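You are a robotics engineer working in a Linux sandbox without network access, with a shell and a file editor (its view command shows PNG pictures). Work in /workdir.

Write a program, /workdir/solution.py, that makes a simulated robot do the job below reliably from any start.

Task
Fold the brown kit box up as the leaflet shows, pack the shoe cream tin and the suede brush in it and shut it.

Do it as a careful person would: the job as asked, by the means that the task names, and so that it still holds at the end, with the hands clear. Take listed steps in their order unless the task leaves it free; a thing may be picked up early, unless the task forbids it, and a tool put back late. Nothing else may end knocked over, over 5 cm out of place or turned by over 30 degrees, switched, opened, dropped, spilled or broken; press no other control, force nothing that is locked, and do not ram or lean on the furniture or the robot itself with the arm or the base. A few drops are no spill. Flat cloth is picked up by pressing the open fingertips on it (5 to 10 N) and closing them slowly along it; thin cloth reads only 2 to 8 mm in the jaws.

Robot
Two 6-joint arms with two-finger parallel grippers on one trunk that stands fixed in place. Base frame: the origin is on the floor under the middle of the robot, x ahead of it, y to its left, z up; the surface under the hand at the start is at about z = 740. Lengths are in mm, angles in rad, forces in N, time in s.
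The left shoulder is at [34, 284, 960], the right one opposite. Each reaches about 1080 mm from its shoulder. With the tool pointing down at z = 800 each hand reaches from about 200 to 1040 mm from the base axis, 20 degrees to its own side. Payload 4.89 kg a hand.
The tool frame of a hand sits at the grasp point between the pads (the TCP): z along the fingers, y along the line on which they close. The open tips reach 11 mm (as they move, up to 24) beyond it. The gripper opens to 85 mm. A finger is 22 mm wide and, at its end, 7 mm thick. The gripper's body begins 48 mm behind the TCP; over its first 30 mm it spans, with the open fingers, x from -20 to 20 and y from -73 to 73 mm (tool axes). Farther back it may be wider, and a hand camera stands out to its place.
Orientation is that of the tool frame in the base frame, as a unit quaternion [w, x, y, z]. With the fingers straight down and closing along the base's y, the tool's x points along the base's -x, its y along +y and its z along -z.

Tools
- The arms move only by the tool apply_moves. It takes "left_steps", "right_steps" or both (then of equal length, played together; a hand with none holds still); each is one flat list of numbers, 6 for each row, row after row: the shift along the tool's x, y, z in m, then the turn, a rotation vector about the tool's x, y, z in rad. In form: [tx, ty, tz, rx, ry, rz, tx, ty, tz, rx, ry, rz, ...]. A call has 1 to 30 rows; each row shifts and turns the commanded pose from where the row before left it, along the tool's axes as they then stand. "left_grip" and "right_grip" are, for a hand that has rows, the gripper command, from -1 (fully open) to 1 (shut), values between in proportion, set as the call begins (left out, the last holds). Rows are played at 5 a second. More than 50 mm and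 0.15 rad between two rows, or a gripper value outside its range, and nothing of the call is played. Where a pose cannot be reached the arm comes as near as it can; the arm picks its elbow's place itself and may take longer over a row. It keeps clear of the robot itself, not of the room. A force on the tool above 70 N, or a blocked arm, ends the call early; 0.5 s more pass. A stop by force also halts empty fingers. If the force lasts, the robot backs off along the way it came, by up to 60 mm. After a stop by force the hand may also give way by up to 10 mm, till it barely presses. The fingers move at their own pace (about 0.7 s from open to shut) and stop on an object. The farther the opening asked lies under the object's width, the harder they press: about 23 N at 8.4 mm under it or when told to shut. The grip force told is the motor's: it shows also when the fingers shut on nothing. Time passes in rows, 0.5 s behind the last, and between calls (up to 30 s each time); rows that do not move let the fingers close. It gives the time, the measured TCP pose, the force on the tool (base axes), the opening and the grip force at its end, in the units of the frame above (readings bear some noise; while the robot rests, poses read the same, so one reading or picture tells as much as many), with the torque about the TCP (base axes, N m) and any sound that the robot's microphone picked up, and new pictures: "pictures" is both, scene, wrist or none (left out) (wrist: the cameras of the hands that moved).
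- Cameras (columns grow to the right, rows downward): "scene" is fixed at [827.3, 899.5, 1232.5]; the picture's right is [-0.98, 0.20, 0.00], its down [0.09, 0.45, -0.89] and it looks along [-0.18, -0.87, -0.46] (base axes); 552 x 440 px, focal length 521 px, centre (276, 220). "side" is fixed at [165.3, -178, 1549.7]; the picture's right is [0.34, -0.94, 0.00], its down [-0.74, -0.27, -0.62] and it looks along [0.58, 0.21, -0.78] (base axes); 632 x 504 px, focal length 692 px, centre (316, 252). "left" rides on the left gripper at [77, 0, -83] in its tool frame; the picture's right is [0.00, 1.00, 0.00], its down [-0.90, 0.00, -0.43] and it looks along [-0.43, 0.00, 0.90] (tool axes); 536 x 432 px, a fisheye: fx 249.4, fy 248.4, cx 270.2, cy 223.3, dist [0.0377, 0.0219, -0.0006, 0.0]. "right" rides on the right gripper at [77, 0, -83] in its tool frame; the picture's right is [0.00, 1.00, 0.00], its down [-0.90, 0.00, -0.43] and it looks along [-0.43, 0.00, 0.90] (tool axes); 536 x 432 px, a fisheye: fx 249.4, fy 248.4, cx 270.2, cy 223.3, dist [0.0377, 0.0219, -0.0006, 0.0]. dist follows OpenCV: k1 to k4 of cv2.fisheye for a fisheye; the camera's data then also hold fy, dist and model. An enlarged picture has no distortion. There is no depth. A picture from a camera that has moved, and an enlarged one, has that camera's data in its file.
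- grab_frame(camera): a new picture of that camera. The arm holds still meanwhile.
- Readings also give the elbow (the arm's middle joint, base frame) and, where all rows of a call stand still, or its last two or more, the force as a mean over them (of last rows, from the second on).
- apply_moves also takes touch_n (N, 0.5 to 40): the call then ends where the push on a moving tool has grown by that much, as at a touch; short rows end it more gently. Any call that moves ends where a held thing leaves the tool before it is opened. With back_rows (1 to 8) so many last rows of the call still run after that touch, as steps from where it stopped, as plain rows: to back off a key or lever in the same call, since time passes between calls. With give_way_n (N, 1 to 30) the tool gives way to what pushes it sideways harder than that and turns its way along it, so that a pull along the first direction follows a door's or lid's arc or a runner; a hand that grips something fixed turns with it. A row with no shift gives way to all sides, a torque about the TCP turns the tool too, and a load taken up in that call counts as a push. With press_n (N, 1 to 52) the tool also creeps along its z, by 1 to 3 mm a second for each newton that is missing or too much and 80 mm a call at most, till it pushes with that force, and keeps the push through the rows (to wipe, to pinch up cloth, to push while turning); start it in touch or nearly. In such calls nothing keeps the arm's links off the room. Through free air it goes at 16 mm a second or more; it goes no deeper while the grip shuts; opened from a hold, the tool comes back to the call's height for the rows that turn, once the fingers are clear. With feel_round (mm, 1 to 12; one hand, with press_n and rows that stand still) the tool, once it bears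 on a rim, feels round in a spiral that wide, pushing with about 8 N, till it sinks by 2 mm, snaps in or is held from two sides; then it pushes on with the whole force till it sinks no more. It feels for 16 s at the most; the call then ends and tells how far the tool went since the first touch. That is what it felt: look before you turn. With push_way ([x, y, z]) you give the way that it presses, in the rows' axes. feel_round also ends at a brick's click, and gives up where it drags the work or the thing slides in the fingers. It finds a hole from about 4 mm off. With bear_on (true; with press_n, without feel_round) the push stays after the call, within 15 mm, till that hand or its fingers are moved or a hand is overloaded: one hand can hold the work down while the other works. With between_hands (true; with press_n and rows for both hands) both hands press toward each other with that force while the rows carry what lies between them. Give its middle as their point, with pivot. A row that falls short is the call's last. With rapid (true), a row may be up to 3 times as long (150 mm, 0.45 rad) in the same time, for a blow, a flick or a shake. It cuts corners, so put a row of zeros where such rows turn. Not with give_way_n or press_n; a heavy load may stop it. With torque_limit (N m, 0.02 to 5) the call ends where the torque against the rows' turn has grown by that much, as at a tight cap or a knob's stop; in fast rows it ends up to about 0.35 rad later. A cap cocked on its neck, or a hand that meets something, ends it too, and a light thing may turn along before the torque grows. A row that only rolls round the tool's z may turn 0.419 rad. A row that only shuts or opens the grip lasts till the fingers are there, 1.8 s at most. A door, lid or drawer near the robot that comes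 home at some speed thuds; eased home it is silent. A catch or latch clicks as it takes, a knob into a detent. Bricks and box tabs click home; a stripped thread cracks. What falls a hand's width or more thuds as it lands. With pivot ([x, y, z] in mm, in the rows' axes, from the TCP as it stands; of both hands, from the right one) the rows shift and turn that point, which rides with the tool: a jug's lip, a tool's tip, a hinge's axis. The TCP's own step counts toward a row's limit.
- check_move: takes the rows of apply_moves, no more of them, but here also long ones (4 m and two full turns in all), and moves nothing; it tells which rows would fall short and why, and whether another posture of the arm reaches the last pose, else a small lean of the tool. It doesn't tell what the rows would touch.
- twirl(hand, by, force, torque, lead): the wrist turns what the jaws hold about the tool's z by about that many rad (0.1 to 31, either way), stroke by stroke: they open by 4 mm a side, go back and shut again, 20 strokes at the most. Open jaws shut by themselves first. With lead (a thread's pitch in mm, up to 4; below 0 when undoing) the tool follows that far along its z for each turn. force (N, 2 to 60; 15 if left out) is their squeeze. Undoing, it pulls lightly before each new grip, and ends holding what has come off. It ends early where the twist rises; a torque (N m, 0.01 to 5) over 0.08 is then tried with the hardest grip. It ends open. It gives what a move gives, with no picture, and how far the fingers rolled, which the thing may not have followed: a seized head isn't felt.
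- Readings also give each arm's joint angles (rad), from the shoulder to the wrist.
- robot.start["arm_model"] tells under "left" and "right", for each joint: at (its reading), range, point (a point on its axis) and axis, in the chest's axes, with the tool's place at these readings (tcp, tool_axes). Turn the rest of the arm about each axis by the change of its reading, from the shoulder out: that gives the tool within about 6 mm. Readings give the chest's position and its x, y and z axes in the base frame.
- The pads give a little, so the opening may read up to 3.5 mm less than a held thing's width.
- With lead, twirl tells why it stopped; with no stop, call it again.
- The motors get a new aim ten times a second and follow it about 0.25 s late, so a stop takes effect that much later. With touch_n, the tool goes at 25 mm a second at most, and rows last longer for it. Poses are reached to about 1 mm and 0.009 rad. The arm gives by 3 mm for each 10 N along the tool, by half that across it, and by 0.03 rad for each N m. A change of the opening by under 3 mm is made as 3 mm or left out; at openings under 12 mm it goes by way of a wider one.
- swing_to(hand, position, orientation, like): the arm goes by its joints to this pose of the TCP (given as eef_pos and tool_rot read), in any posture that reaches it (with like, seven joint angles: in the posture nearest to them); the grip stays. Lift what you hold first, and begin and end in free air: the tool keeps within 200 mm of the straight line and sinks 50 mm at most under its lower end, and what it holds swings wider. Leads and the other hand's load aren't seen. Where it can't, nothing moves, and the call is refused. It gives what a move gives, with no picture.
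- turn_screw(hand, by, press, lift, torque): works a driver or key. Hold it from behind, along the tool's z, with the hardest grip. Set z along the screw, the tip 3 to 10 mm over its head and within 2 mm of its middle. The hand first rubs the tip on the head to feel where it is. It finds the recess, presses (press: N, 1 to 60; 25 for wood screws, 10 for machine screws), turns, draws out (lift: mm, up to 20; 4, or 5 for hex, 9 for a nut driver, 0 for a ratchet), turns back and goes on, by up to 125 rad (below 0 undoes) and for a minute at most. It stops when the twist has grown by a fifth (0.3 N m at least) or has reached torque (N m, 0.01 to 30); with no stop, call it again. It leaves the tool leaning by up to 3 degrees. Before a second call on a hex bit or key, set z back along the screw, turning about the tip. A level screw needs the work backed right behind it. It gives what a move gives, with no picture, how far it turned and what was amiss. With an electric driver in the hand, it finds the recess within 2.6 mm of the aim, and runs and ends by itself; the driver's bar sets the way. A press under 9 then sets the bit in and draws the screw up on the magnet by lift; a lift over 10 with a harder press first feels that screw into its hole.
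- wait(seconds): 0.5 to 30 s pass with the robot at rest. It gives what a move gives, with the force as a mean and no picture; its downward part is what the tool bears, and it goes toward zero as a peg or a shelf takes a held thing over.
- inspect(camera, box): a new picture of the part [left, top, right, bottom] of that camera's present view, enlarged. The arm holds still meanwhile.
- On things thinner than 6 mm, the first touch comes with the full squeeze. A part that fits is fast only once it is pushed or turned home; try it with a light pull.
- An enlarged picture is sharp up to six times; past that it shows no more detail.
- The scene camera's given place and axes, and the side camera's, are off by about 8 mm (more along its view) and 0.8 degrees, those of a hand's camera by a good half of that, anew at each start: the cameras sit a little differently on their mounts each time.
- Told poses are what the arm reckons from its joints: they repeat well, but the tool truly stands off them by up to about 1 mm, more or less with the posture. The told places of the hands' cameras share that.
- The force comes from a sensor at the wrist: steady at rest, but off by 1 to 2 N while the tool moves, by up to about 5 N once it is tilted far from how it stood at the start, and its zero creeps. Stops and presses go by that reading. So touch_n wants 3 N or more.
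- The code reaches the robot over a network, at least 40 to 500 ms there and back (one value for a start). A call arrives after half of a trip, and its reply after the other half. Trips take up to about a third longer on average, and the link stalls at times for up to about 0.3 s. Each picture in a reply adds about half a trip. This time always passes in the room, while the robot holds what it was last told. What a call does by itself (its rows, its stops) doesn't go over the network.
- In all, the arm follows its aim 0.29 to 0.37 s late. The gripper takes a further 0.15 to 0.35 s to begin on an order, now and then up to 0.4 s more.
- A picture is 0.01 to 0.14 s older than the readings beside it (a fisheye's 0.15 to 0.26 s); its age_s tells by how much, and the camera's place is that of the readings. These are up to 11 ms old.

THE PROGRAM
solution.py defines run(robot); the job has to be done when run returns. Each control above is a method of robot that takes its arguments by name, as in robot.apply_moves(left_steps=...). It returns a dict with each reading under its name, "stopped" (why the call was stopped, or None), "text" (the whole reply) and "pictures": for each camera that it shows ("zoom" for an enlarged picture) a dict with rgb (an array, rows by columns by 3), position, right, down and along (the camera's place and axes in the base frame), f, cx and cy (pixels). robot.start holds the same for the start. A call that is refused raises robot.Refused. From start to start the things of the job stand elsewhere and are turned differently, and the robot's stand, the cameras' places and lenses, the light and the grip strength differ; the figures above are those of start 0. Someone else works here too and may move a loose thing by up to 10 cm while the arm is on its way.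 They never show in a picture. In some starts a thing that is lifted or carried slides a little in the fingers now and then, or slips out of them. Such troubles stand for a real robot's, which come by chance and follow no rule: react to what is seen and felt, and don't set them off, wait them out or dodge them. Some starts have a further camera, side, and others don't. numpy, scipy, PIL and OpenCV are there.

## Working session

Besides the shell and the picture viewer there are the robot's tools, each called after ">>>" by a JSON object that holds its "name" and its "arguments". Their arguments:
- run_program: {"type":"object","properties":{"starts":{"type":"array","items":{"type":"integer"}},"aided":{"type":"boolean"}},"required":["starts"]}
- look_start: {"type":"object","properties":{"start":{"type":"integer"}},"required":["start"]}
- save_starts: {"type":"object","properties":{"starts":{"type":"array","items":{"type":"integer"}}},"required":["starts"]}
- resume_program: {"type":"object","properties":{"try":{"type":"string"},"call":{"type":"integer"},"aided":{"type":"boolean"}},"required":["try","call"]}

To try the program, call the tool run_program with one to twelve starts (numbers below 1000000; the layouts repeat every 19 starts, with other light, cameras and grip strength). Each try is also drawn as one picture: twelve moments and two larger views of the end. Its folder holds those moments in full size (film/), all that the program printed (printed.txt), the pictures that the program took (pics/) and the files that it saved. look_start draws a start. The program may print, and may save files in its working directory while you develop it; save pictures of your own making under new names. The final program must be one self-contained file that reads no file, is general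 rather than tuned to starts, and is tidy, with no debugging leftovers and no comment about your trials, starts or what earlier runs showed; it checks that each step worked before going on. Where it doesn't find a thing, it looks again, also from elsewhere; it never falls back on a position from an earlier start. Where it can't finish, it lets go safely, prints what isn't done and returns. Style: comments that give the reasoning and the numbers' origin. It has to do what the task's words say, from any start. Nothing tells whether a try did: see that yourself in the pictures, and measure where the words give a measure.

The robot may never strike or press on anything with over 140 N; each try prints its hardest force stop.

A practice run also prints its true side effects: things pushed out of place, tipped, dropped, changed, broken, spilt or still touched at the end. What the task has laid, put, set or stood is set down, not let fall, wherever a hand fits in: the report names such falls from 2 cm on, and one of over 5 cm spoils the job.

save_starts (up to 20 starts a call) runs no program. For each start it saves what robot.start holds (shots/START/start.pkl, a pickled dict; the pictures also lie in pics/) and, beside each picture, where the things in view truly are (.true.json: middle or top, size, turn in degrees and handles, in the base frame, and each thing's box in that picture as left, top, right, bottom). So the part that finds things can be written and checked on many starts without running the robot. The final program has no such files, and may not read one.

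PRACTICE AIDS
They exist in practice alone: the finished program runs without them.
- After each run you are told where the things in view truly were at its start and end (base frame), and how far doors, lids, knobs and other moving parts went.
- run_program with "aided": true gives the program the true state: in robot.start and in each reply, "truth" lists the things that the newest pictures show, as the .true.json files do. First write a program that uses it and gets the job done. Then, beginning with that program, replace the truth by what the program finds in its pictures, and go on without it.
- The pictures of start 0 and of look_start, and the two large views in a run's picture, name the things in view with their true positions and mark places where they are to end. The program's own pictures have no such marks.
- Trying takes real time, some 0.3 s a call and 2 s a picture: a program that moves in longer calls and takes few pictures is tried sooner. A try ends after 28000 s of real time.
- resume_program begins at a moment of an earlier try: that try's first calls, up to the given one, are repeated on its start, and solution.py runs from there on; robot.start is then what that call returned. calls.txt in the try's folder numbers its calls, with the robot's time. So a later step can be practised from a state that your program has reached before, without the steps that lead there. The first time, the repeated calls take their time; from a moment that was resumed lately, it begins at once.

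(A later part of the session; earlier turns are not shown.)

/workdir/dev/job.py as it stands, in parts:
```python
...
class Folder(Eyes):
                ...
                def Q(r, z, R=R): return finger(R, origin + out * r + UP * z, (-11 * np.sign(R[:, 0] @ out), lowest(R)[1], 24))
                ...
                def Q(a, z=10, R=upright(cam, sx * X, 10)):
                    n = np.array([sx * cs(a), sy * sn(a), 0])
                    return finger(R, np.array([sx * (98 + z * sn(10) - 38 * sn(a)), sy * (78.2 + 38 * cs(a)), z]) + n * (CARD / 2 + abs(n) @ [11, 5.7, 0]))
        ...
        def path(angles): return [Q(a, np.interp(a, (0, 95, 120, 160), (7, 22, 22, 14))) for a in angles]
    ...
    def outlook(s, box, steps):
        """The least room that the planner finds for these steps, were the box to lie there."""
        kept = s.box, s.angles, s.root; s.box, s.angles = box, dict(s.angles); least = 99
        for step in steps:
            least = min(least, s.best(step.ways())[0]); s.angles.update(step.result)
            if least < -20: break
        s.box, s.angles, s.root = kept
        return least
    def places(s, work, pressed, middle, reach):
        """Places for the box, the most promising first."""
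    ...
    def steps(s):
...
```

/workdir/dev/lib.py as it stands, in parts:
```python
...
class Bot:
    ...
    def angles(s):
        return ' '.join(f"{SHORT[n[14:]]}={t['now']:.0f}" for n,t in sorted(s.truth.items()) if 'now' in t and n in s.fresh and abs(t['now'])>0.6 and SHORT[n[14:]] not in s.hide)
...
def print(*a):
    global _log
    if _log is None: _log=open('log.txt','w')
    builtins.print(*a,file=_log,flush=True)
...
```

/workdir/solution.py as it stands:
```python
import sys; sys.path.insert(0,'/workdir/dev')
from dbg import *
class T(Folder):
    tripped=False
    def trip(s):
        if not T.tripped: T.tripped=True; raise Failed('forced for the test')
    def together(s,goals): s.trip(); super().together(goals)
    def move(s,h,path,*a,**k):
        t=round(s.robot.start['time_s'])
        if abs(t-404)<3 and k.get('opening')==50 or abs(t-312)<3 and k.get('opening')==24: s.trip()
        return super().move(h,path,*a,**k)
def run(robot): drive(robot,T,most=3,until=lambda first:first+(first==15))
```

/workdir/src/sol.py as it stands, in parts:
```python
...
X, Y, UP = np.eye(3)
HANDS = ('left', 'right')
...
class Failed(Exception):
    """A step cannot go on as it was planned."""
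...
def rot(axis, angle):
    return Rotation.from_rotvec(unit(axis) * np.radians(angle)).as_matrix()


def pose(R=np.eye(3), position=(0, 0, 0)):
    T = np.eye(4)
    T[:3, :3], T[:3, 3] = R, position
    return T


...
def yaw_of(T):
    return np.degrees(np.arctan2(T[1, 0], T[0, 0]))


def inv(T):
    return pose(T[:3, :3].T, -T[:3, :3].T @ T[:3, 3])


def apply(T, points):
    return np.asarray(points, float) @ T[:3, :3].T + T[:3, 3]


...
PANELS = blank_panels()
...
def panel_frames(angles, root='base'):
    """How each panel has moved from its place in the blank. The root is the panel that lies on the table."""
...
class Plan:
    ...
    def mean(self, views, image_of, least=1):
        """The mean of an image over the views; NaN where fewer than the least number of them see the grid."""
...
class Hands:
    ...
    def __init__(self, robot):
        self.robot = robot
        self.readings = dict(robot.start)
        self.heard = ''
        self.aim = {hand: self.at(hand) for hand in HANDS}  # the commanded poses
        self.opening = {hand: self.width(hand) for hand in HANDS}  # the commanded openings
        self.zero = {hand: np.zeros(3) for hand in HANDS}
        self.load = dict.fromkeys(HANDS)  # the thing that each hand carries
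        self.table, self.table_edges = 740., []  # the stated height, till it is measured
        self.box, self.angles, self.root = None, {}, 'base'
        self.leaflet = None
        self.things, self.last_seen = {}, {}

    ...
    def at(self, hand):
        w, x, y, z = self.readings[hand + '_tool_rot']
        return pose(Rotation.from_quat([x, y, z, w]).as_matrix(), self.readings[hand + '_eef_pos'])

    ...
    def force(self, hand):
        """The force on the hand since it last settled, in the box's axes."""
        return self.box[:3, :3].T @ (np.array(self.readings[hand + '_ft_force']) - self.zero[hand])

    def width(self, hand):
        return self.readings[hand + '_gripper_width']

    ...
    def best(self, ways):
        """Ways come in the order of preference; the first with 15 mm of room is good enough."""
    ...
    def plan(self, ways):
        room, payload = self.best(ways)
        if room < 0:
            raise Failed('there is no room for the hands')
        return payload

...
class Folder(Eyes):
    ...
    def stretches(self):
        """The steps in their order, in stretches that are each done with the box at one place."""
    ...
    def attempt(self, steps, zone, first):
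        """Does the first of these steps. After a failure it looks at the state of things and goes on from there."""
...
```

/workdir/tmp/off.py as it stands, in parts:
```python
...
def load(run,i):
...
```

```bash
cd /workdir && sed -n 360,700p src/p5.py; cat src/build.sh; cat dev/dbg.py; cat dev/sum.sh
```

```text
        for first, last in ((0, 30), (30, 50), (50, 70), (70, 88)):
            self.go(worker, [tip(angle, 3) for angle in np.linspace(first, last, 5)[1:]], mm=15, rest=2)
        self.go(worker, [tip(angle, 3) for angle in np.linspace(88, 42, 8)], mm=15, rest=2)
        self.go(worker, [tip(42, -10), tip(42, -60)], mm=8)
        self.angles['back wall'] = 30  # under the tray's weight
        self.leave('back wall')
        return self.angles['back wall'] > 15

    # ------------------------------------------------------------------------------------------ moving the box

    def rocked(self, part=1):
        """The base's pose while the box rests on its lid, or that far on the way there."""
        return panel_frames({'back wall': self.angles.get('back wall', 0) * part}, self.root)['base']

    def carry_ways(self, goal):
        def options(side, sx):
            cloud = self.cloud(without=['base'] + [name for name in TRAY if side in name])
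            for cost, hand, grasp in self.pinches(sx, (20, -20)):
                poses = [self.rocked() @ shifted(grasp, UP * 72), self.rocked() @ grasp, inv(self.box) @ goal @ grasp]
                yield Option(cost, hand, poses, 45, [None, cloud, None], (hand, shifted(grasp, UP * 12)))

        yield [[option for side, sx in SIDES.items() if self.angles.get(side + ' side', 0) > 60
                for option in options(side, sx)]]

    def carry(self, goal):
        """Slides the box over the table by one side, and leaves it on its base."""
        hand, grasp = self.plan(self.carry_ways(goal))
        self.approach({hand: self.rocked() @ shifted(grasp, UP * 60)}, {hand: 45})
        self.go(hand, self.rocked() @ grasp)
        self.grip(hand, 0)
        turn, shift = yaw_of(inv(self.box) @ goal), (goal - self.box)[:3, 3]
        self.move(hand, [shifted(self.box @ pose(rot(UP, turn * part)), shift * part) @ self.rocked(1 - part) @ grasp
                         for part in np.linspace(0, 1, 9)], mm=15, rest=2)
        self.grip(hand, 30)
        self.box = goal
        self.move(hand, shifted(self.aim[hand], UP * 150), rest=2)
        self.look()

    def set_down(self):
        if self.root == 'lid':
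            self.carry(self.box)
        return self.root == 'base'

    def outlook(self, box, steps, zone):
        """The least room that these steps would have, were the box to lie there."""
        kept = self.box, self.angles
        self.box, self.angles = box, dict(self.angles)
        least = self.on_table(apply(box, zone.borne)).min()
        for step in steps:
            if least > -20:
                least = min(least, self.best(step.ways())[0])
                self.angles.update(step.result)
        self.box, self.angles = kept
        return least

    def places(self, zone):
        """Places to which the box can slide without touching anything; the roomy and near ones first."""
        card = np.concatenate(rims(np.eye(4), self.angles), 1)[0, ::2]
        card = card[card[:, 2] < 25]  # what is higher passes over the things
        shifts = np.array([(x, y, 0) for x, y in itertools.product(np.arange(-240, 241, 20.), repeat=2)])

        def moved(points, turn, part=1):
            return apply(self.box @ pose(rot(UP, turn * part)), np.reshape(points, (-1, 3))) + part * shifts[:, None]

        def clear(points):
            return np.minimum(self.off_leaflet(points), self.off_things(points)).min(-1)

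        least, found = min(clear(apply(self.box, card)) - 1, 10), []
        for turn in range(-120, 121, 10):
            far = np.max([np.linalg.norm(moved(zone.middle, turn)[:, 0, :2] - arm.shoulder[:2], axis=1)
                          for arm in ARM.values()], 0)
            room = np.min([clear(moved(zone.beside, turn)) - 25, self.on_table(moved(zone.borne, turn)).min(1) - 10,
                           zone.reach - far, clear(moved(card, turn)) - 5], 0).clip(max=30)
            on_the_way = np.linspace(0, 1, 5 + abs(turn) // 12)[1:]
            free = np.min([clear(moved(card, turn, part)) for part in on_the_way], 0) > least
            score = room - 0.04 * np.linalg.norm(shifts, axis=1) - 0.15 * abs(turn) + 0.02 * (zone.reach - far)
            found += [(score[i], shifted(self.box @ pose(rot(UP, turn)), shifts[i]))
                      for i in np.argsort(-score) if free[i] and room[i] > -10][:2]
        return [T for _, T in sorted(found, key=lambda item: -item[0])]

    def make_room(self, steps, zone):
        """Moves the box if the coming steps have under 10 mm of room, and another place gives them more."""
        now = self.outlook(self.box, steps, zone)
        if now > 10:
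            return
        best = now + 4, None
        for box in self.places(zone)[:25]:
            best = best_of([best, (min(self.outlook(box, steps, zone), self.best(self.carry_ways(box))[0]), box)])
            if best[0] > 11:
                break
        if best[1] is not None:
            self.carry(best[1])

    # ------------------------------------------------------------------------------------------------- packing

    def in_tray(self, points, less=0):
        return over_tray(self.box, points, less).all()

    def stowed(self, name):
        """Whether a thing lies in the tray with 8 mm to spare for the wings and the flap."""
        return self.in_tray(thing_rim(name, self.things[name]), 8)

    def pack_ways(self, name):
        if name not in self.things:  # it has to be found first; till then any place with a grasp of the box will do
            yield from self.carry_ways(self.box)
            return
        width, T = THINGS[name][1], inv(self.box) @ self.things[name]
        clouds = [self.cloud(without=['base'], root='base')]
        # The things lie side by side, each with room for the open jaws.
        packed = [(inv(self.box) @ place)[0, 3] for other, place in self.things.items()
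                  if other != name and self.in_tray(place[:3, 3])]
        x = -38 * np.sign(packed[0]) if packed else 45
        turns, yaws = (range(0, 360, 30), (90, 270, 0, 180)) if is_round(name) else ((0, 180), (90, 270))

        def options():
            for hand, turn, yaw in itertools.product(HANDS, turns, yaws):
                grasp = pose(upright(heading(turn)), UP * (tip_length(width) + 4))  # the tips 4 mm over the ground
                put = flat_pose(x, 0, CARD, yaw - turn) @ grasp
                jaws = [(a * HALF_WIDE, b * (width / 2 + 18), 0) for a in (-1, 1) for b in (-1, 1)]
                if self.in_tray(apply(self.things[name] @ grasp, jaws)) or not self.in_tray(self.things[name][:3, 3]):
                    poses = [T @ grasp, shifted(T @ grasp, UP * 70), put]
                    yield Option(0, hand, poses, width + 22, clouds, (hand, grasp, put), name)

        yield [options()]

    def pick(self, name, hand, grasp):
        """Looks at the thing from close by and takes it. Returns the pose in which it was taken."""
        before, width = self.things[name], THINGS[name][1]
        self.travel({hand: shifted(before @ grasp, UP * 90)}, {hand: 85})
        self.spot(name, [self.grab(hand)])
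        change = inv(before) @ self.things[name]
        turn = 0 if is_round(name) else (yaw_of(change) + 90) % 180 - 90
        taken = before @ flat_pose(*change[:2, 3], 0, turn) @ grasp
        if distance(taken, before @ grasp) > 10 or abs(turn) > 12 or distance(self.at(hand), taken) > 125:
            raise Failed(f'the {name} has been moved')
        self.move(hand, shifted(taken, UP * 35), rest=2, opening=width + 22)
        self.lose_sight(name)
        if self.move(hand, taken, mm=5, touch_n=6) and (self.at(hand) - taken)[2, 3] > 6:
            raise Failed(f'a finger came down on the {name}')
        self.grip(hand, 0)
        if not -8 < self.width(hand) - width < 5:  # on its side the brush is 6 mm narrower
            raise Failed(f'the jaws have missed the {name}')
        self.load[hand] = name
        return taken

    def lay(self, hand, goal):
        """Lowers the load till it touches, and only then lets it go."""
        name = self.load[hand]
        self.move(hand, shifted(goal, UP * 25), mm=20, rest=2)
        self.settle(hand)
        if not self.move(hand, shifted(goal, -UP * 8), mm=3, touch_n=4):
            raise Failed(f'the {name} met no ground')
        self.load[hand], self.last_seen[name] = None, goal[:3, 3]
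        self.grip(hand, THINGS[name][1] + 16)
        self.move(hand, shifted(goal, UP * 150), rest=2)

    def pack(self, name):
        if name not in self.things:
            self.spot(name)
        # What has slipped into the tray stays there if it is not in the lid's way or the jaws cannot get at it.
        inside = self.in_tray(thing_rim(name, self.things[name], -6))
        if self.stowed(name) or inside and self.best(self.pack_ways(name))[0] < 0:
            return True
        hand, grasp, put = self.plan(self.pack_ways(name))
        taken = self.pick(name, hand, grasp)
        try:
            self.move(hand, shifted(taken, UP * 70), mm=20)
            self.approach({hand: shifted(put, UP * 70)})
            self.lay(hand, self.box @ put)
        except Failed:
            if self.load[hand]:
                self.travel({hand: shifted(taken, UP * 70)})
                self.lay(hand, taken)
            raise
        self.spot(name, [self.grab(hand)])
        return self.stowed(name)

    # ----------------------------------------------------------------------------------------------------- lid

    def lid_way(self):
        """Stages (back wall, lid, the finger's distance from the lid's hinge) till the wings have entered.

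        The finger ends 55 mm from the hinge, which leaves the other hand room at the flap.
        """
        wall, lid = self.angles.get('back wall', 30), self.angles.get('lid', 0)
        raising = [(angle, lid, 134) for angle in (wall - 8, *np.linspace(wall, 90, 7))]
        return raising + [(90, angle, np.interp(angle, (10, 35, 60), (134, 120, 55)))
                          for angle in np.linspace(min(lid, 55), 60, 10)]

    def shut_ways(self):
        def workers():
            for hand, camera, lean in itertools.product(HANDS, range(0, 360, 30), (0, 12)):
                def on_lid(wall, lid, r, R=upright(heading(camera), Y, lean)):
                    """While the lid leans back, the finger's side pushes its far edge; then the tip its face."""
                    frame = panel_frames({'back wall': wall, 'lid': lid})['lid']
                    point = apply(frame, [0, 287, 0]) - UP * 20 if wall + lid < 90 else apply(frame, [0, 132.7 + r, 0])
                    return finger(R, point, (*-np.sign(R[1, :2].round(2)) * (HALF_WIDE, HALF_THICK), TIP))

                poses = [on_lid(*stage) for stage in self.lid_way()[::3] + [(90, 77, 55)]]
                yield Option(lean * 0.2 + 4 * abs(cos(camera)), hand, poses, 0, [None], (hand, on_lid))

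        def guides():
            for hand, camera, lean in itertools.product(HANDS, (Y, -Y), (26, 32)):  # leaning out of the lid's way
                def tip(y, z, R=upright(camera, -Y, lean)):
                    return finger(R, (0, y, z), front_edge(R))

                yield Option(lean * 0.3, hand, [tip(-75, 57), tip(-62, 103), tip(-110, 125)], 0, [None],
                             (hand, tip, lean))

        yield workers(), guides()

    def tuck_flap(self, worker, on_lid, guide, tip):
        """At 68 degrees the flap's edge is just above the front wall. The guide bends it in as the lid comes down."""
        def on_flap(lid, flap, r):
            frame = panel_frames({'back wall': 90, 'lid': lid, 'lid flap': flap})['lid flap']
            return tip(*apply(frame, [0, 285.8 + r, 0])[1:])

        self.go(guide, [tip(-125, 120), on_flap(68, 20, 38)])
        self.go(worker, on_lid(90, 68, 55), mm=3)
        self.go(guide, [on_flap(68, flap, 38 - max(0, flap - 65) / 7) for flap in (40, 60, 75, 90, 100)], mm=5, rest=3)
        lid, deeper = 68, 0
        while lid < 78:
            # The lid alone takes about 5 N here; at 11 the flap's edge stands on the wall.
            if self.force(worker)[2] < 11:
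                lid += 2
            elif deeper < 15:
                deeper += 2.5
            else:
                raise Failed('the flap does not go in')
            self.nudge({guide: shifted(on_flap(lid, 100 + (lid - 68) / 3, 33 - (lid - 68)), Y * deeper),
                        worker: on_lid(90, lid, 55)})
        self.go(worker, on_lid(90, 81, 55), mm=2)
        self.go(guide, [tip(-85, 72), tip(-150, 110)], mm=15)

    def shut(self):
        """The guide holds the front wall down till the wings are in; before that the box would slide away."""
        (worker, on_lid), (guide, tip, lean) = self.plan(self.shut_ways())
        way = [on_lid(*stage) for stage in self.lid_way()]
        self.hold(guide, tip(-75, 53.5 + 8 * np.tan(np.radians(lean))), 25, worker, shifted(way[0], Y * 12))
        self.unsure = 'back wall', 'lid', 'lid flap'
        self.go(worker, way[:11], mm=15, rest=2)
        if self.go(worker, way[11:], mm=8, touch_n=15):
            raise Failed('a wing has caught on a side')
        self.aim[guide] = self.at(guide)
        self.go(guide, [tip(-85, 75), tip(-120, 85)], mm=15, rest=2)
        self.settle(guide)
        self.tuck_flap(worker, on_lid, guide, tip)
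        for lid in (84, 87, 90):
            self.go(worker, on_lid(90, lid, 55), mm=2, rest=3)
            if self.force(worker)[2] > 9:
                break
        self.go(worker, shifted(on_lid(90, 75, 55), Y * 10), mm=5)
        self.go(worker, on_lid(90, 0, 90))
        self.angles.update({'back wall': 90, 'lid': 90, 'lid flap': 88})
        self.leave('lid', 'back wall')
        return self.angles['back wall'] + self.angles['lid'] > 166

    def press_ways(self):
        """The fingertips lie across the lid's front edge and the wall's top, which stops them with the lid flush."""
        options = self.presses([(0, -73)], [None], (0, 15), WALL_TOP)
        yield [[option for option in options if abs(option.poses[0][1, 0]) > 0.9]]

    def press_lid(self):
        hand, stand = self.plan(self.press_ways())
        self.approach({hand: shifted(stand, UP * 60)}, {hand: 0})
        self.unsure = 'lid', 'back wall'
        self.go(hand, shifted(stand, UP * 30), rest=2)
        self.settle(hand)
        self.go(hand, shifted(stand, -UP * 6), mm=3, touch_n=10)
        flush = self.beyond(hand, stand)[2] < 4
        self.go(hand, shifted(stand, UP * 20), mm=5)
        self.leave(*self.unsure)
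        return flush and self.angles['back wall'] + self.angles['lid'] > 172

    # ------------------------------------------------------------------------------------------- the whole job

    def stretches(self):
        """The steps in their order, in stretches that are each done with the box at one place."""
        def each(names, label, act, ways, angle=None):
            return [Step(f'{name} {label}', lambda name=name: act(name), lambda name=name: ways(name),
                         {} if angle is None else {name: angle}) for name in names]

        def side(label):
            return Step(label, lambda: self.crease(self.next_side()), lambda: self.crease_ways(self.next_side()),
                        {'left side': 80, 'right side': 80})

        # The box can be moved only once a side is up to take it by.
        start = [Step('things found', self.survey, None, {}), side('first side up')]
        tray = [side('second side up'), *each(EARS, 'in', self.ear, self.ear_ways, 90),
                Step('front wall up and rolled over', self.front, self.front_ways, {})]
        lid = [Step('back wall up', self.back, self.back_ways, {'back wall': 30}),
               *each(('right lid wing', 'left lid wing', 'lid flap'), 'in', self.crease, self.crease_ways, 87),
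               Step('tray set down', self.set_down, lambda: self.carry_ways(self.box), {}),
               *each(THINGS, 'packed', self.pack, self.pack_ways),
               Step('lid shut', self.shut, self.shut_ways, {}),
               Step('lid pressed home', self.press_lid, self.press_ways, {})]
        return (start, None), (tray, TRAY_ZONE), (lid, LID_ZONE)

    def let_go(self):
        """Sets down what is carried, opens jaws that hold something, and lifts the hands clear."""
        for hand in HANDS:
            self.aim[hand] = self.at(hand)
            if self.load[hand]:
                self.load[hand] = None
                self.move(hand, shifted(self.aim[hand], UP * (self.table + 15 - self.aim[hand][2, 3])), mm=5, touch_n=4)
            if self.width(hand) > self.opening[hand] + 1.5:
                self.release(hand, min(85, self.width(hand) + 20))
        self.rise_to(170)

    def attempt(self, steps, zone, first):
        """Does the first of these steps. After a failure it looks at the state of things and goes on from there."""
        for again in range(TRIES):
            try:
                if again and self.box is not None:
                    self.let_go()
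                    self.look(*self.unsure)
                if zone and (first or again):
                    self.make_room(steps, zone)
                if steps[0].act():
                    return True
                print(f'{steps[0].label}: not yet')
            except (Failed, self.robot.Refused) as why:
                print(f'{steps[0].label}: {why}')
        return False


def run(robot):
    folder = Folder(robot)
    jobs = [(steps[i:], zone, i == 0) for steps, zone in folder.stretches() for i in range(len(steps))]
    while jobs and folder.attempt(*jobs[0]):
        jobs.pop(0)
    if not jobs:
        print('The box is folded, packed and shut.')
        return
    try:
        folder.let_go()
    except (Failed, robot.Refused) as why:
        print(f'while letting go: {why}')
    print('Not done:', ', '.join(steps[0].label for steps, *_ in jobs))
#!/bin/bash
# build.sh : tidy single file -> /workdir/src/sol.py ; build.sh final : also copy it to solution.py
cd /workdir/src; cat p1.py p2.py p3.py p4.py p5.py > sol.py; python3 -c "import sol" && awk 'length>120{print FILENAME": long line "FNR}' sol.py; python3 -m pyflakes sol.py 2>/dev/null
[ "$1" = final ] && cp sol.py ../solution.py; wc -l sol.py
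import sys,pickle,time,inspect,builtins,traceback,os
from job import *
SHORT={'left side':'LS','right side':'RS','left front ear':'LFE','right front ear':'RFE','left back ear':'LBE','right back ear':'RBE','front wall':'FW','wall top':'WT','inner wall':'IW','back wall':'BW','lid':'LID','lid flap':'FLAP','left lid wing':'LW','right lid wing':'RW'}
def fmt(v): return '('+','.join(f'{x:.1f}' for x in v)+')'
_log=open('log.txt','w')
def log(*a): builtins.print(*a,file=_log,flush=True)
class Dbg:
    n=0; truth=None; shown=None; label=''; looks=0
    def call(s,name,**k):
        s.n+=1; r=super().call(name,**k)
        if r.get('truth'): s.truth={**(s.truth or {}),**{t['name']:t for t in r['truth']}}; s.fresh={t['name'] for t in r['truth']}
        ex=[l for l in r['text'].split('\n') if not l.startswith(('left_','right_','chest','time_s','stopped in','stops so far')) and 'joints allow' not in l]
        if name=='apply_moves' and (r['stopped'] or ex): log(f'  ![{s.n}]',(r['stopped'] or '')[:100],' | '.join(ex)[:110])
        return r
    def tangles(s): return {n[14:]:t['now'] for n,t in (s.truth or {}).items() if 'now' in t and n in s.fresh}
    def terr(s):
        if not s.truth or s.box is None: return ''
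        A={**s.angles,**s.tangles()}; F=panel_frames(A,s.root); P=[];Q=[]
        for n,(par,h,o,_) in PANELS.items():
            if n in('left side','right side','front wall','back wall','lid','lid flap') and 'brown kit box '+n in s.fresh: P.append(apply(F[n],[*h,1.35])[:2]); Q.append(s.truth['brown kit box '+n]['pivot'][:2])
        if len(P)<2: return ''
        P=np.array(P,float); Q=np.array(Q,float); p=P-P.mean(0); q=Q-Q.mean(0)
        R=rot(UP,np.degrees(np.arctan2((p[:,0]*q[:,1]-p[:,1]*q[:,0]).sum(),(p*q).sum())))
        D=inv(s.box)@pose(R,[*(Q.mean(0)-R[:2,:2]@P.mean(0)),740]); return 'd'+fmt([*D[:2,3],yaw_of(D)])
    def changes(s):
        A=s.tangles(); s.shown=s.shown or {}; out=[f'{SHORT[n]}={a:.0f}' for n,a in sorted(A.items()) if abs(a-s.shown.get(n,0))>1.5]
        s.shown.update({n:a for n,a in A.items() if abs(a-s.shown.get(n,0))>1.5}); return ' '.join(out)
    def move(s,h,path,*a,**k):
        try: return super().move(h,path,*a,**k)
        finally:
            f=[x for x in inspect.stack(0)[1:5] if x.function not in('go','grip')][0]
            if s.box is not None and f.function!='follow': log(f' [{s.n}] {f.function}:{f.lineno}',h[0].upper()+fmt(apply(s.here(h),[0,0,24])),'F'+fmt(s.force(h)),f'w{s.width(h):.0f}' if s.width(h)>1 else '',s.changes(),s.terr())
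    def together(s,goals):
        super().together(goals); log(f' [{s.n}] both',*[h[0].upper()+fmt(apply(s.here(h),[0,0,24]))+' F'+fmt(s.force(h)) for h in goals],s.changes(),s.terr())
    def plan(s,ways,what):
        m,p=s.best(ways); log(f' plan {what} {m:.0f}',[(x[0][0],round(np.degrees(np.arccos(min(1,-x[1][2,2])))) if isinstance(x[1],np.ndarray) else '') for x in ([] if p is None else [p] if isinstance(p[0],str) else p)])
        if m<0: raise Failed('no room for the hands at the '+what)
        return p
    def note(s,what,*a): log(' ',what,*[np.round(x[:4] if np.ndim(x) else x,2) for x in a]) if what!='look' or a[0]<.8 else None
    def look(s,*names,**k):
        before=(s.box,dict(s.angles),s.root); super().look(*names,**k); A=s.tangles(); D=inv(before[0])@s.box
        log(f' [{s.n}] LOOK',s.root[0],fmt([*D[:2,3],yaw_of(D)]),s.terr(),' '.join(f'{SHORT[n]}={a:.0f}/{A.get(n,-99):.0f}' for n,a in s.angles.items() if n in names or abs(a-A.get(n,a))>6))
    def say(s,text):
        log(' RETRY',text); s.retries=getattr(s,'retries',0)+1
        if s.retries>s.most: raise SystemError('too many retries')
    def state(s): return {**{k:v for k,v in s.__dict__.items() if k not in('robot','last','views','truth','n','retries','shown')},'t':s.last['time_s']}
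def drive(robot,cls=Folder,resume=None,until=None,most=4):
    Dbg.most=most
    s=type('J',(Dbg,cls),{})(robot); s.fresh=set(); states={}; first=0
    if resume is None and robot.start['time_s']>5:
        import glob
        c=[(sum(np.linalg.norm(st['aim'][h][:3,3]-s.at(h)[:3,3]) for h in HANDS)+abs(st.get('t',0)-robot.start['time_s'])*('t' in st),f.split('/')[-2],i) for f in sorted(glob.glob('/workdir/runs/04[0-9]*/states.pkl')+glob.glob('/workdir/runs/0[5-9]*/states.pkl')+glob.glob('/workdir/runs/[1-9]*/states.pkl')) for i,st in pickle.load(open(f,'rb')).items()]
        log('resume',min(c)); resume=min(c)[1:]
    if resume: first=resume[1]; s.__dict__.update(pickle.load(open(f'/workdir/runs/{resume[0]}/states.pkl','rb'))[first]); s.aim={h:s.at(h) for h in HANDS}
    if first>7: s.locked=TRAY; s.angles.update(dict.fromkeys(TRAY,90))
    for i,job in enumerate(s.steps()):
        label=job[0].label
        if i<first: continue
        states[i]=pickle.loads(pickle.dumps(s.state())); pickle.dump(states,open('states.pkl','wb'))
        if until is not None and i>(until(first) if callable(until) else until): break
        log(f'== {i} {label} @{s.n} t={s.last["time_s"]:.0f} cpu={time.process_time():.0f}')
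        try: ok=s.attempt(*job)
        except Failed as e: ok=False; log('FAILED',e)
        except Exception: ok=False; log(traceback.format_exc())
        if not ok: log('NOT OK',label); builtins.print('not ok',i,label); break
        if i==0: log('  table',round(s.table,1),s.terr(),np.round(s.edges).tolist(),list(s.things))
    log('END',s.n,f't={s.last["time_s"]:.0f}',' '.join(f'{SHORT[n]}={a:.0f}' for n,a in sorted(s.tangles().items())))
#!/bin/bash
# sum.sh RUN : one line per notable event
for d in /workdir/runs/$1_start*; do echo "## $(basename $d)"; grep -h "RETRY\|  room\|END\|NOT OK\|Error\|limit\|blocked" $d/log.txt | cut -c1-130; done
```

```bash
cd /workdir && cat solution.py; cat tmp/off.py | head -40; ls runs/051_start27 | head; cat > dev/dbg2.py <<'EOF'
import sys,pickle,time,inspect,builtins,traceback,os
sys.path.insert(0,'/workdir/src')
import sol
from sol import *
SHORT={'left side':'LS','right side':'RS','left front ear':'LFE','right front ear':'RFE','left back ear':'LBE','right back ear':'RBE','front wall':'FW','wall top':'WT','inner wall':'IW','back wall':'BW','lid':'LID','lid flap':'FLAP','left lid wing':'LW','right lid wing':'RW'}
def fmt(v): return '('+','.join(f'{x:.1f}' for x in v)+')'
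_log=open('log.txt','w')
def log(*a): builtins.print(*a,file=_log,flush=True)
class Dbg:
    n=0; truth=None; shown=None; fresh=set(); retries=0
    def call(s,name,**k):
        s.n+=1; r=super().call(name,**k)
        if r.get('truth'): s.truth={**(s.truth or {}),**{t['name']:t for t in r['truth']}}; s.fresh={t['name'] for t in r['truth']}
        ex=[l for l in r['text'].split('\n') if not l.startswith(('left_','right_','chest','time_s','stopped in','stops so far')) and 'joints allow' not in l]
        if name=='apply_moves' and (r['stopped'] or ex): log(f'  ![{s.n}]',(r['stopped'] or '')[:100],' | '.join(ex)[:110])
        return r
    def tangles(s): return {n[14:]:t['now'] for n,t in (s.truth or {}).items() if 'now' in t and n in s.fresh}
    def terr(s):
        if not s.truth or s.box is None: return ''
        A={**s.angles,**s.tangles()}; F=panel_frames(A,s.root); P=[];Q=[]
        for n,(par,h,o,_) in PANELS.items():
            if n in('left side','right side','front wall','back wall','lid','lid flap') and 'brown kit box '+n in s.fresh: P.append(apply(F[n],[*h,1.35])[:2]); Q.append(s.truth['brown kit box '+n]['pivot'][:2])
        if len(P)<2: return ''
        P=np.array(P,float); Q=np.array(Q,float); p=P-P.mean(0); q=Q-Q.mean(0)
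        R=rot(UP,np.degrees(np.arctan2((p[:,0]*q[:,1]-p[:,1]*q[:,0]).sum(),(p*q).sum())))
        D=inv(s.box)@pose(R,[*(Q.mean(0)-R[:2,:2]@P.mean(0)),740]); return 'd'+fmt([*D[:2,3],yaw_of(D)])
    def changes(s):
        A=s.tangles(); s.shown=s.shown or {}; out=[f'{SHORT[n]}={a:.0f}' for n,a in sorted(A.items()) if abs(a-s.shown.get(n,0))>1.5]
        s.shown.update({n:a for n,a in A.items() if abs(a-s.shown.get(n,0))>1.5}); return ' '.join(out)
    def here(s,h): return inv(s.box)@s.at(h)
    def move(s,h,path,*a,**k):
        try: return super().move(h,path,*a,**k)
        finally:
            f=[x for x in inspect.stack(0)[1:5] if x.function not in('go','grip')][0]
            if s.box is not None and f.function!='follow': log(f' [{s.n}] {f.function}:{f.lineno}',h[0].upper()+fmt(apply(s.here(h),[0,0,24])),'F'+fmt(s.force(h)),f'w{s.width(h):.0f}' if s.width(h)>1 else '',s.changes(),s.terr())
    def nudge(s,goals):
        super().nudge(goals); log(f' [{s.n}] both',*[h[0].upper()+fmt(apply(s.here(h),[0,0,24]))+' F'+fmt(s.force(h)) for h in goals],s.changes(),s.terr())
    def plan(s,ways):
        m,p=s.best(ways); log(f' plan {m:.0f}',[(x[0][0],round(np.degrees(np.arccos(min(1,-x[1][2,2])))) if isinstance(x[1],np.ndarray) else '') for x in ([] if p is None else [p] if isinstance(p[0],str) else p)])
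        if m<0: raise Failed('there is no room for the hands')
        return p
    def carry(s,goal):
        D=inv(s.box)@goal; log('  room carry',fmt([*D[:2,3],yaw_of(D)])); super().carry(goal)
    def match(s,*a):
        r=super().match(*a); s.scores=getattr(s,'scores',[])+[round(float(r[0]),2)]; return r
    def look(s,*names,**k):
        before=(s.box,dict(s.angles),s.root); s.scores=[]
        try: super().look(*names,**k)
        finally:
            A=s.tangles(); D=inv(before[0])@s.box
            log(f' [{s.n}] LOOK',s.root[0],s.scores,fmt([*D[:2,3],yaw_of(D)]),s.terr(),' '.join(f'{SHORT[n]}={a:.0f}/{A.get(n,-99):.0f}' for n,a in s.angles.items() if n in names or abs(a-A.get(n,a))>6))
    def state(s): return {**{k:v for k,v in s.__dict__.items() if k not in('robot','readings','truth','n','retries','shown')},'t':s.readings['time_s']}
def drive(robot,cls=Folder,resume=None,until=None,most=6):
    s=type('J',(Dbg,cls),{})(robot); states={}; first=0
    def say(*a):
        log(' RETRY',*a); s.retries+=1
        if s.retries>most: raise SystemError('too many retries')
    sol.print=say
    if resume is None and robot.start['time_s']>5:
        import glob
        c=[(sum(np.linalg.norm(st['aim'][h][:3,3]-s.at(h)[:3,3]) for h in HANDS)+abs(st['t']-robot.start['time_s']),f.split('/')[-2],i) for f in sorted(glob.glob('/workdir/runs/*/states2.pkl')) for i,st in pickle.load(open(f,'rb')).items()]
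        log('resume',min(c)); resume=min(c)[1:]
    if resume: first=resume[1]; s.__dict__.update(pickle.load(open(f'/workdir/runs/{resume[0]}/states2.pkl','rb'))[first]); s.aim={h:s.at(h) for h in HANDS}
    jobs=[(steps[i:],zone,i==0) for steps,zone in s.stretches() for i in range(len(steps))]
    for i,job in enumerate(jobs):
        label=job[0][0].label
        if i<first: continue
        states[i]=pickle.loads(pickle.dumps(s.state())); pickle.dump(states,open('states2.pkl','wb'))
        if until is not None and i>(until(first) if callable(until) else until): break
        log(f'== {i} {label} @{s.n} t={s.readings["time_s"]:.0f} cpu={time.process_time():.0f}')
        try: ok=s.attempt(*job)
        except Exception: ok=False; log(traceback.format_exc())
        if not ok: log('NOT OK',label); builtins.print('not ok',i,label); break
        if i==0: log('  table',round(s.table,1),s.terr(),np.round(s.table_edges).tolist(),list(s.things))
    log('END',s.n,f't={s.readings["time_s"]:.0f}',' '.join(f'{SHORT[n]}={a:.0f}' for n,a in sorted(s.tangles().items())))
EOF
```

```text
import sys; sys.path.insert(0,'/workdir/dev')
from dbg import *
class T(Folder):
    tripped=False
    def trip(s):
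        if not T.tripped: T.tripped=True; raise Failed('forced for the test')
    def together(s,goals): s.trip(); super().together(goals)
    def move(s,h,path,*a,**k):
        t=round(s.robot.start['time_s'])
        if abs(t-404)<3 and k.get('opening')==50 or abs(t-312)<3 and k.get('opening')==24: s.trip()
        return super().move(h,path,*a,**k)
def run(robot): drive(robot,T,most=3,until=lambda first:first+(first==15))
import sys,pickle; sys.path.insert(0,'/workdir/dev')
from job import *
def load(run,i):
    st=pickle.load(open(f'/workdir/runs/{run}/states.pkl','rb'))[i]
    s=Folder.__new__(Folder); s.__dict__.update(st); s.last={}
    def put(h,T):
        x,y,z,w=Rotation.from_matrix(T[:3,:3]).as_quat(); s.last[h+'_tool_rot']=[w,x,y,z]; s.last[h+'_eef_pos']=T[:3,3].copy(); s.last[h+'_gripper_width']=s.opening[h]; s.aim[h]=T
    for h in HANDS: put(h,s.aim[h])
    def follow(h,path,opening):
        print('follow',h,len(path),[(T[:3,3].round().astype(int).tolist(),round(ARM[h].solve(T)[5]),round(ARM[h].solve(T)[6])) for T in path[::max(1,len(path)//7)]+path[-1:]]); put(h,path[-1]); s.path=path
    s.follow=follow; s.put=put
    return s
calls.txt
film
film.png
log.txt
pics
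printed.txt
solution.py
states.pkl
```

```bash
cd /workdir && cat > tmp/smoke.py <<'EOF'
import sys,pickle,time; sys.path.insert(0,'/workdir/dev'); sys.path.insert(0,'/workdir/src')
import job, sol, numpy as np
from scipy.spatial.transform import Rotation
def mk(st):
    o=job.Folder.__new__(job.Folder); o.__dict__.update(st); o.last={}
    rd={}
    for h in sol.HANDS:
        T=st['aim'][h]; x,y,z,w=Rotation.from_matrix(T[:3,:3]).as_quat()
        rd.update({h+'_tool_rot':[w,x,y,z],h+'_eef_pos':T[:3,3].copy(),h+'_gripper_width':st['opening'][h],h+'_ft_force':[0,0,0]})
    o.last=rd
    class R: start=rd; Refused=ValueError
    n=sol.Folder(R)
    for k in ('table','box','angles','root','leaflet','things','locked','opening'): setattr(n,k,st[k])
    n.table_edges=[(np.degrees(np.arctan2(e[1],e[0])),e[2]) if len(e)==3 else tuple(e) for e in st['edges']]
    return o,n
run=sys.argv[1]
S=pickle.load(open(f'/workdir/runs/{run}/states.pkl','rb'))
print(S[1]['edges'])
for i in sorted(S)[1:]:
    o,n=mk(S[i])
    jobs=[(steps[k:],zone,k==0) for steps,zone in n.stretches() for k in range(len(steps))]
    oj=list(o.steps())
    t=time.time(); a=n.best(jobs[i][0][0].ways())[0]; t1=time.time()-t
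    t=time.time(); b=o.best(oj[i][0].ways())[0]; t2=time.time()-t
    print(i,jobs[i][0][0].label,'|',oj[i][0].label,round(a,1),round(b,1),f'{t1:.1f}s {t2:.1f}s')
    if jobs[i][2] and jobs[i][1]:
        t=time.time(); print('  outlook',round(n.outlook(n.box,*jobs[i][:2]),1),len(n.places(jobs[i][1])),round(time.time()-t,1))
EOF
python3 tmp/smoke.py 051_start29
```

```text
[(np.float64(3.543019329824901), np.float64(135.0), np.float64(-200.35595122646293)), (np.float64(2.3901469606054553), np.float64(225.0), np.float64(-156.16410618140208))]
1 first side up | side up -99 22 0.5s 1.2s
2 second side up | side up -99 20.1 0.3s 0.9s
  outlook -378.1 0 22.9
3 left front ear in | left front ear in -99 22 0.1s 0.4s
4 left back ear in | left back ear in -99 22 0.0s 0.4s
5 right front ear in | right front ear in -99 22 0.0s 0.4s
6 right back ear in | right back ear in -99 22 0.0s 0.4s
7 front wall up and rolled over | front wall rolled over 22 22 0.1s 0.0s
8 back wall up | back wall up -99 19.7 0.0s 0.9s
  outlook -549.3 0 17.6
9 right lid wing in | right lid wing in -99 22 0.1s 0.4s
10 left lid wing in | left lid wing in -99 22 0.1s 0.4s
11 lid flap in | lid flap in -99 22 0.1s 0.3s
12 tray set down | tray set down 22 22 0.2s 0.2s
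13 suede brush packed | suede brush packed 11.9 11.9 0.0s 0.0s
14 shoe cream tin packed | shoe cream tin packed 22 22 0.2s 0.2s
15 lid shut | lid shut 22 22 0.4s 0.4s
```

```bash
cd /workdir && sed -i 's/n.table_edges=.*/n.table_edges=[tuple(e[1:]) for e in st["edges"]]/' tmp/smoke.py && python3 tmp/smoke.py 051_start29; python3 tmp/smoke.py 051_start37; nproc
```

```text
[(np.float64(3.543019329824901), np.float64(135.0), np.float64(-200.35595122646293)), (np.float64(2.3901469606054553), np.float64(225.0), np.float64(-156.16410618140208))]
1 first side up | side up 22 22 1.3s 1.2s
2 second side up | side up 20.1 20.1 1.2s 0.9s
  outlook 20.1 50 25.2
3 left front ear in | left front ear in 22 22 0.4s 0.4s
4 left back ear in | left back ear in 22 22 0.4s 0.4s
5 right front ear in | right front ear in 22 22 0.5s 0.4s
6 right back ear in | right back ear in 22 22 0.4s 0.4s
7 front wall up and rolled over | front wall rolled over 22 22 0.1s 0.0s
8 back wall up | back wall up 19.7 19.7 1.1s 0.9s
  outlook 11.9 50 20.0
9 right lid wing in | right lid wing in 22 22 0.4s 0.3s
10 left lid wing in | left lid wing in 22 22 0.4s 0.4s
11 lid flap in | lid flap in 22 22 0.4s 0.3s
12 tray set down | tray set down 22 22 0.2s 0.2s
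13 suede brush packed | suede brush packed 11.9 11.9 0.0s 0.0s
14 shoe cream tin packed | shoe cream tin packed 22 22 0.2s 0.2s
15 lid shut | lid shut 22 22 0.4s 0.4s
[(np.float64(2.63910467586114), np.float64(179.5), np.float64(-301.32652920759995)), (np.float64(1.9200857505759168), np.float64(269.5), np.float64(237.3276002813416))]
1 first side up | side up 22 22 1.4s 1.3s
2 second side up | side up 22 22 1.1s 1.0s
  outlook 20.3 44 24.7
3 left front ear in | left front ear in 22 22 0.4s 0.4s
4 left back ear in | left back ear in 22 22 0.5s 0.4s
5 right front ear in | right front ear in 22 22 0.4s 0.4s
6 right back ear in | right back ear in 22 22 0.4s 0.4s
7 front wall up and rolled over | front wall rolled over 20.3 20.3 0.1s 0.0s
8 back wall up | back wall up 19.7 19.7 1.2s 1.1s
  outlook -70.0 42 21.1
9 right lid wing in | right lid wing in 22 22 0.6s 0.6s
10 left lid wing in | left lid wing in 22 22 0.4s 0.4s
11 lid flap in | lid flap in 22 22 0.6s 0.6s
12 tray set down | tray set down 22 22 0.2s 0.2s
13 suede brush packed | suede brush packed 11.9 11.9 0.0s 0.0s
14 shoe cream tin packed | shoe cream tin packed 22 22 0.2s 0.2s
15 lid shut | lid shut 22 22 0.5s 0.5s
2
```

```bash
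cd /workdir && cat > solution.py <<'EOF'
import sys; sys.path.insert(0,'/workdir/dev')
from dbg2 import *
def run(robot): drive(robot)
EOF
```

```text
(no output)
```

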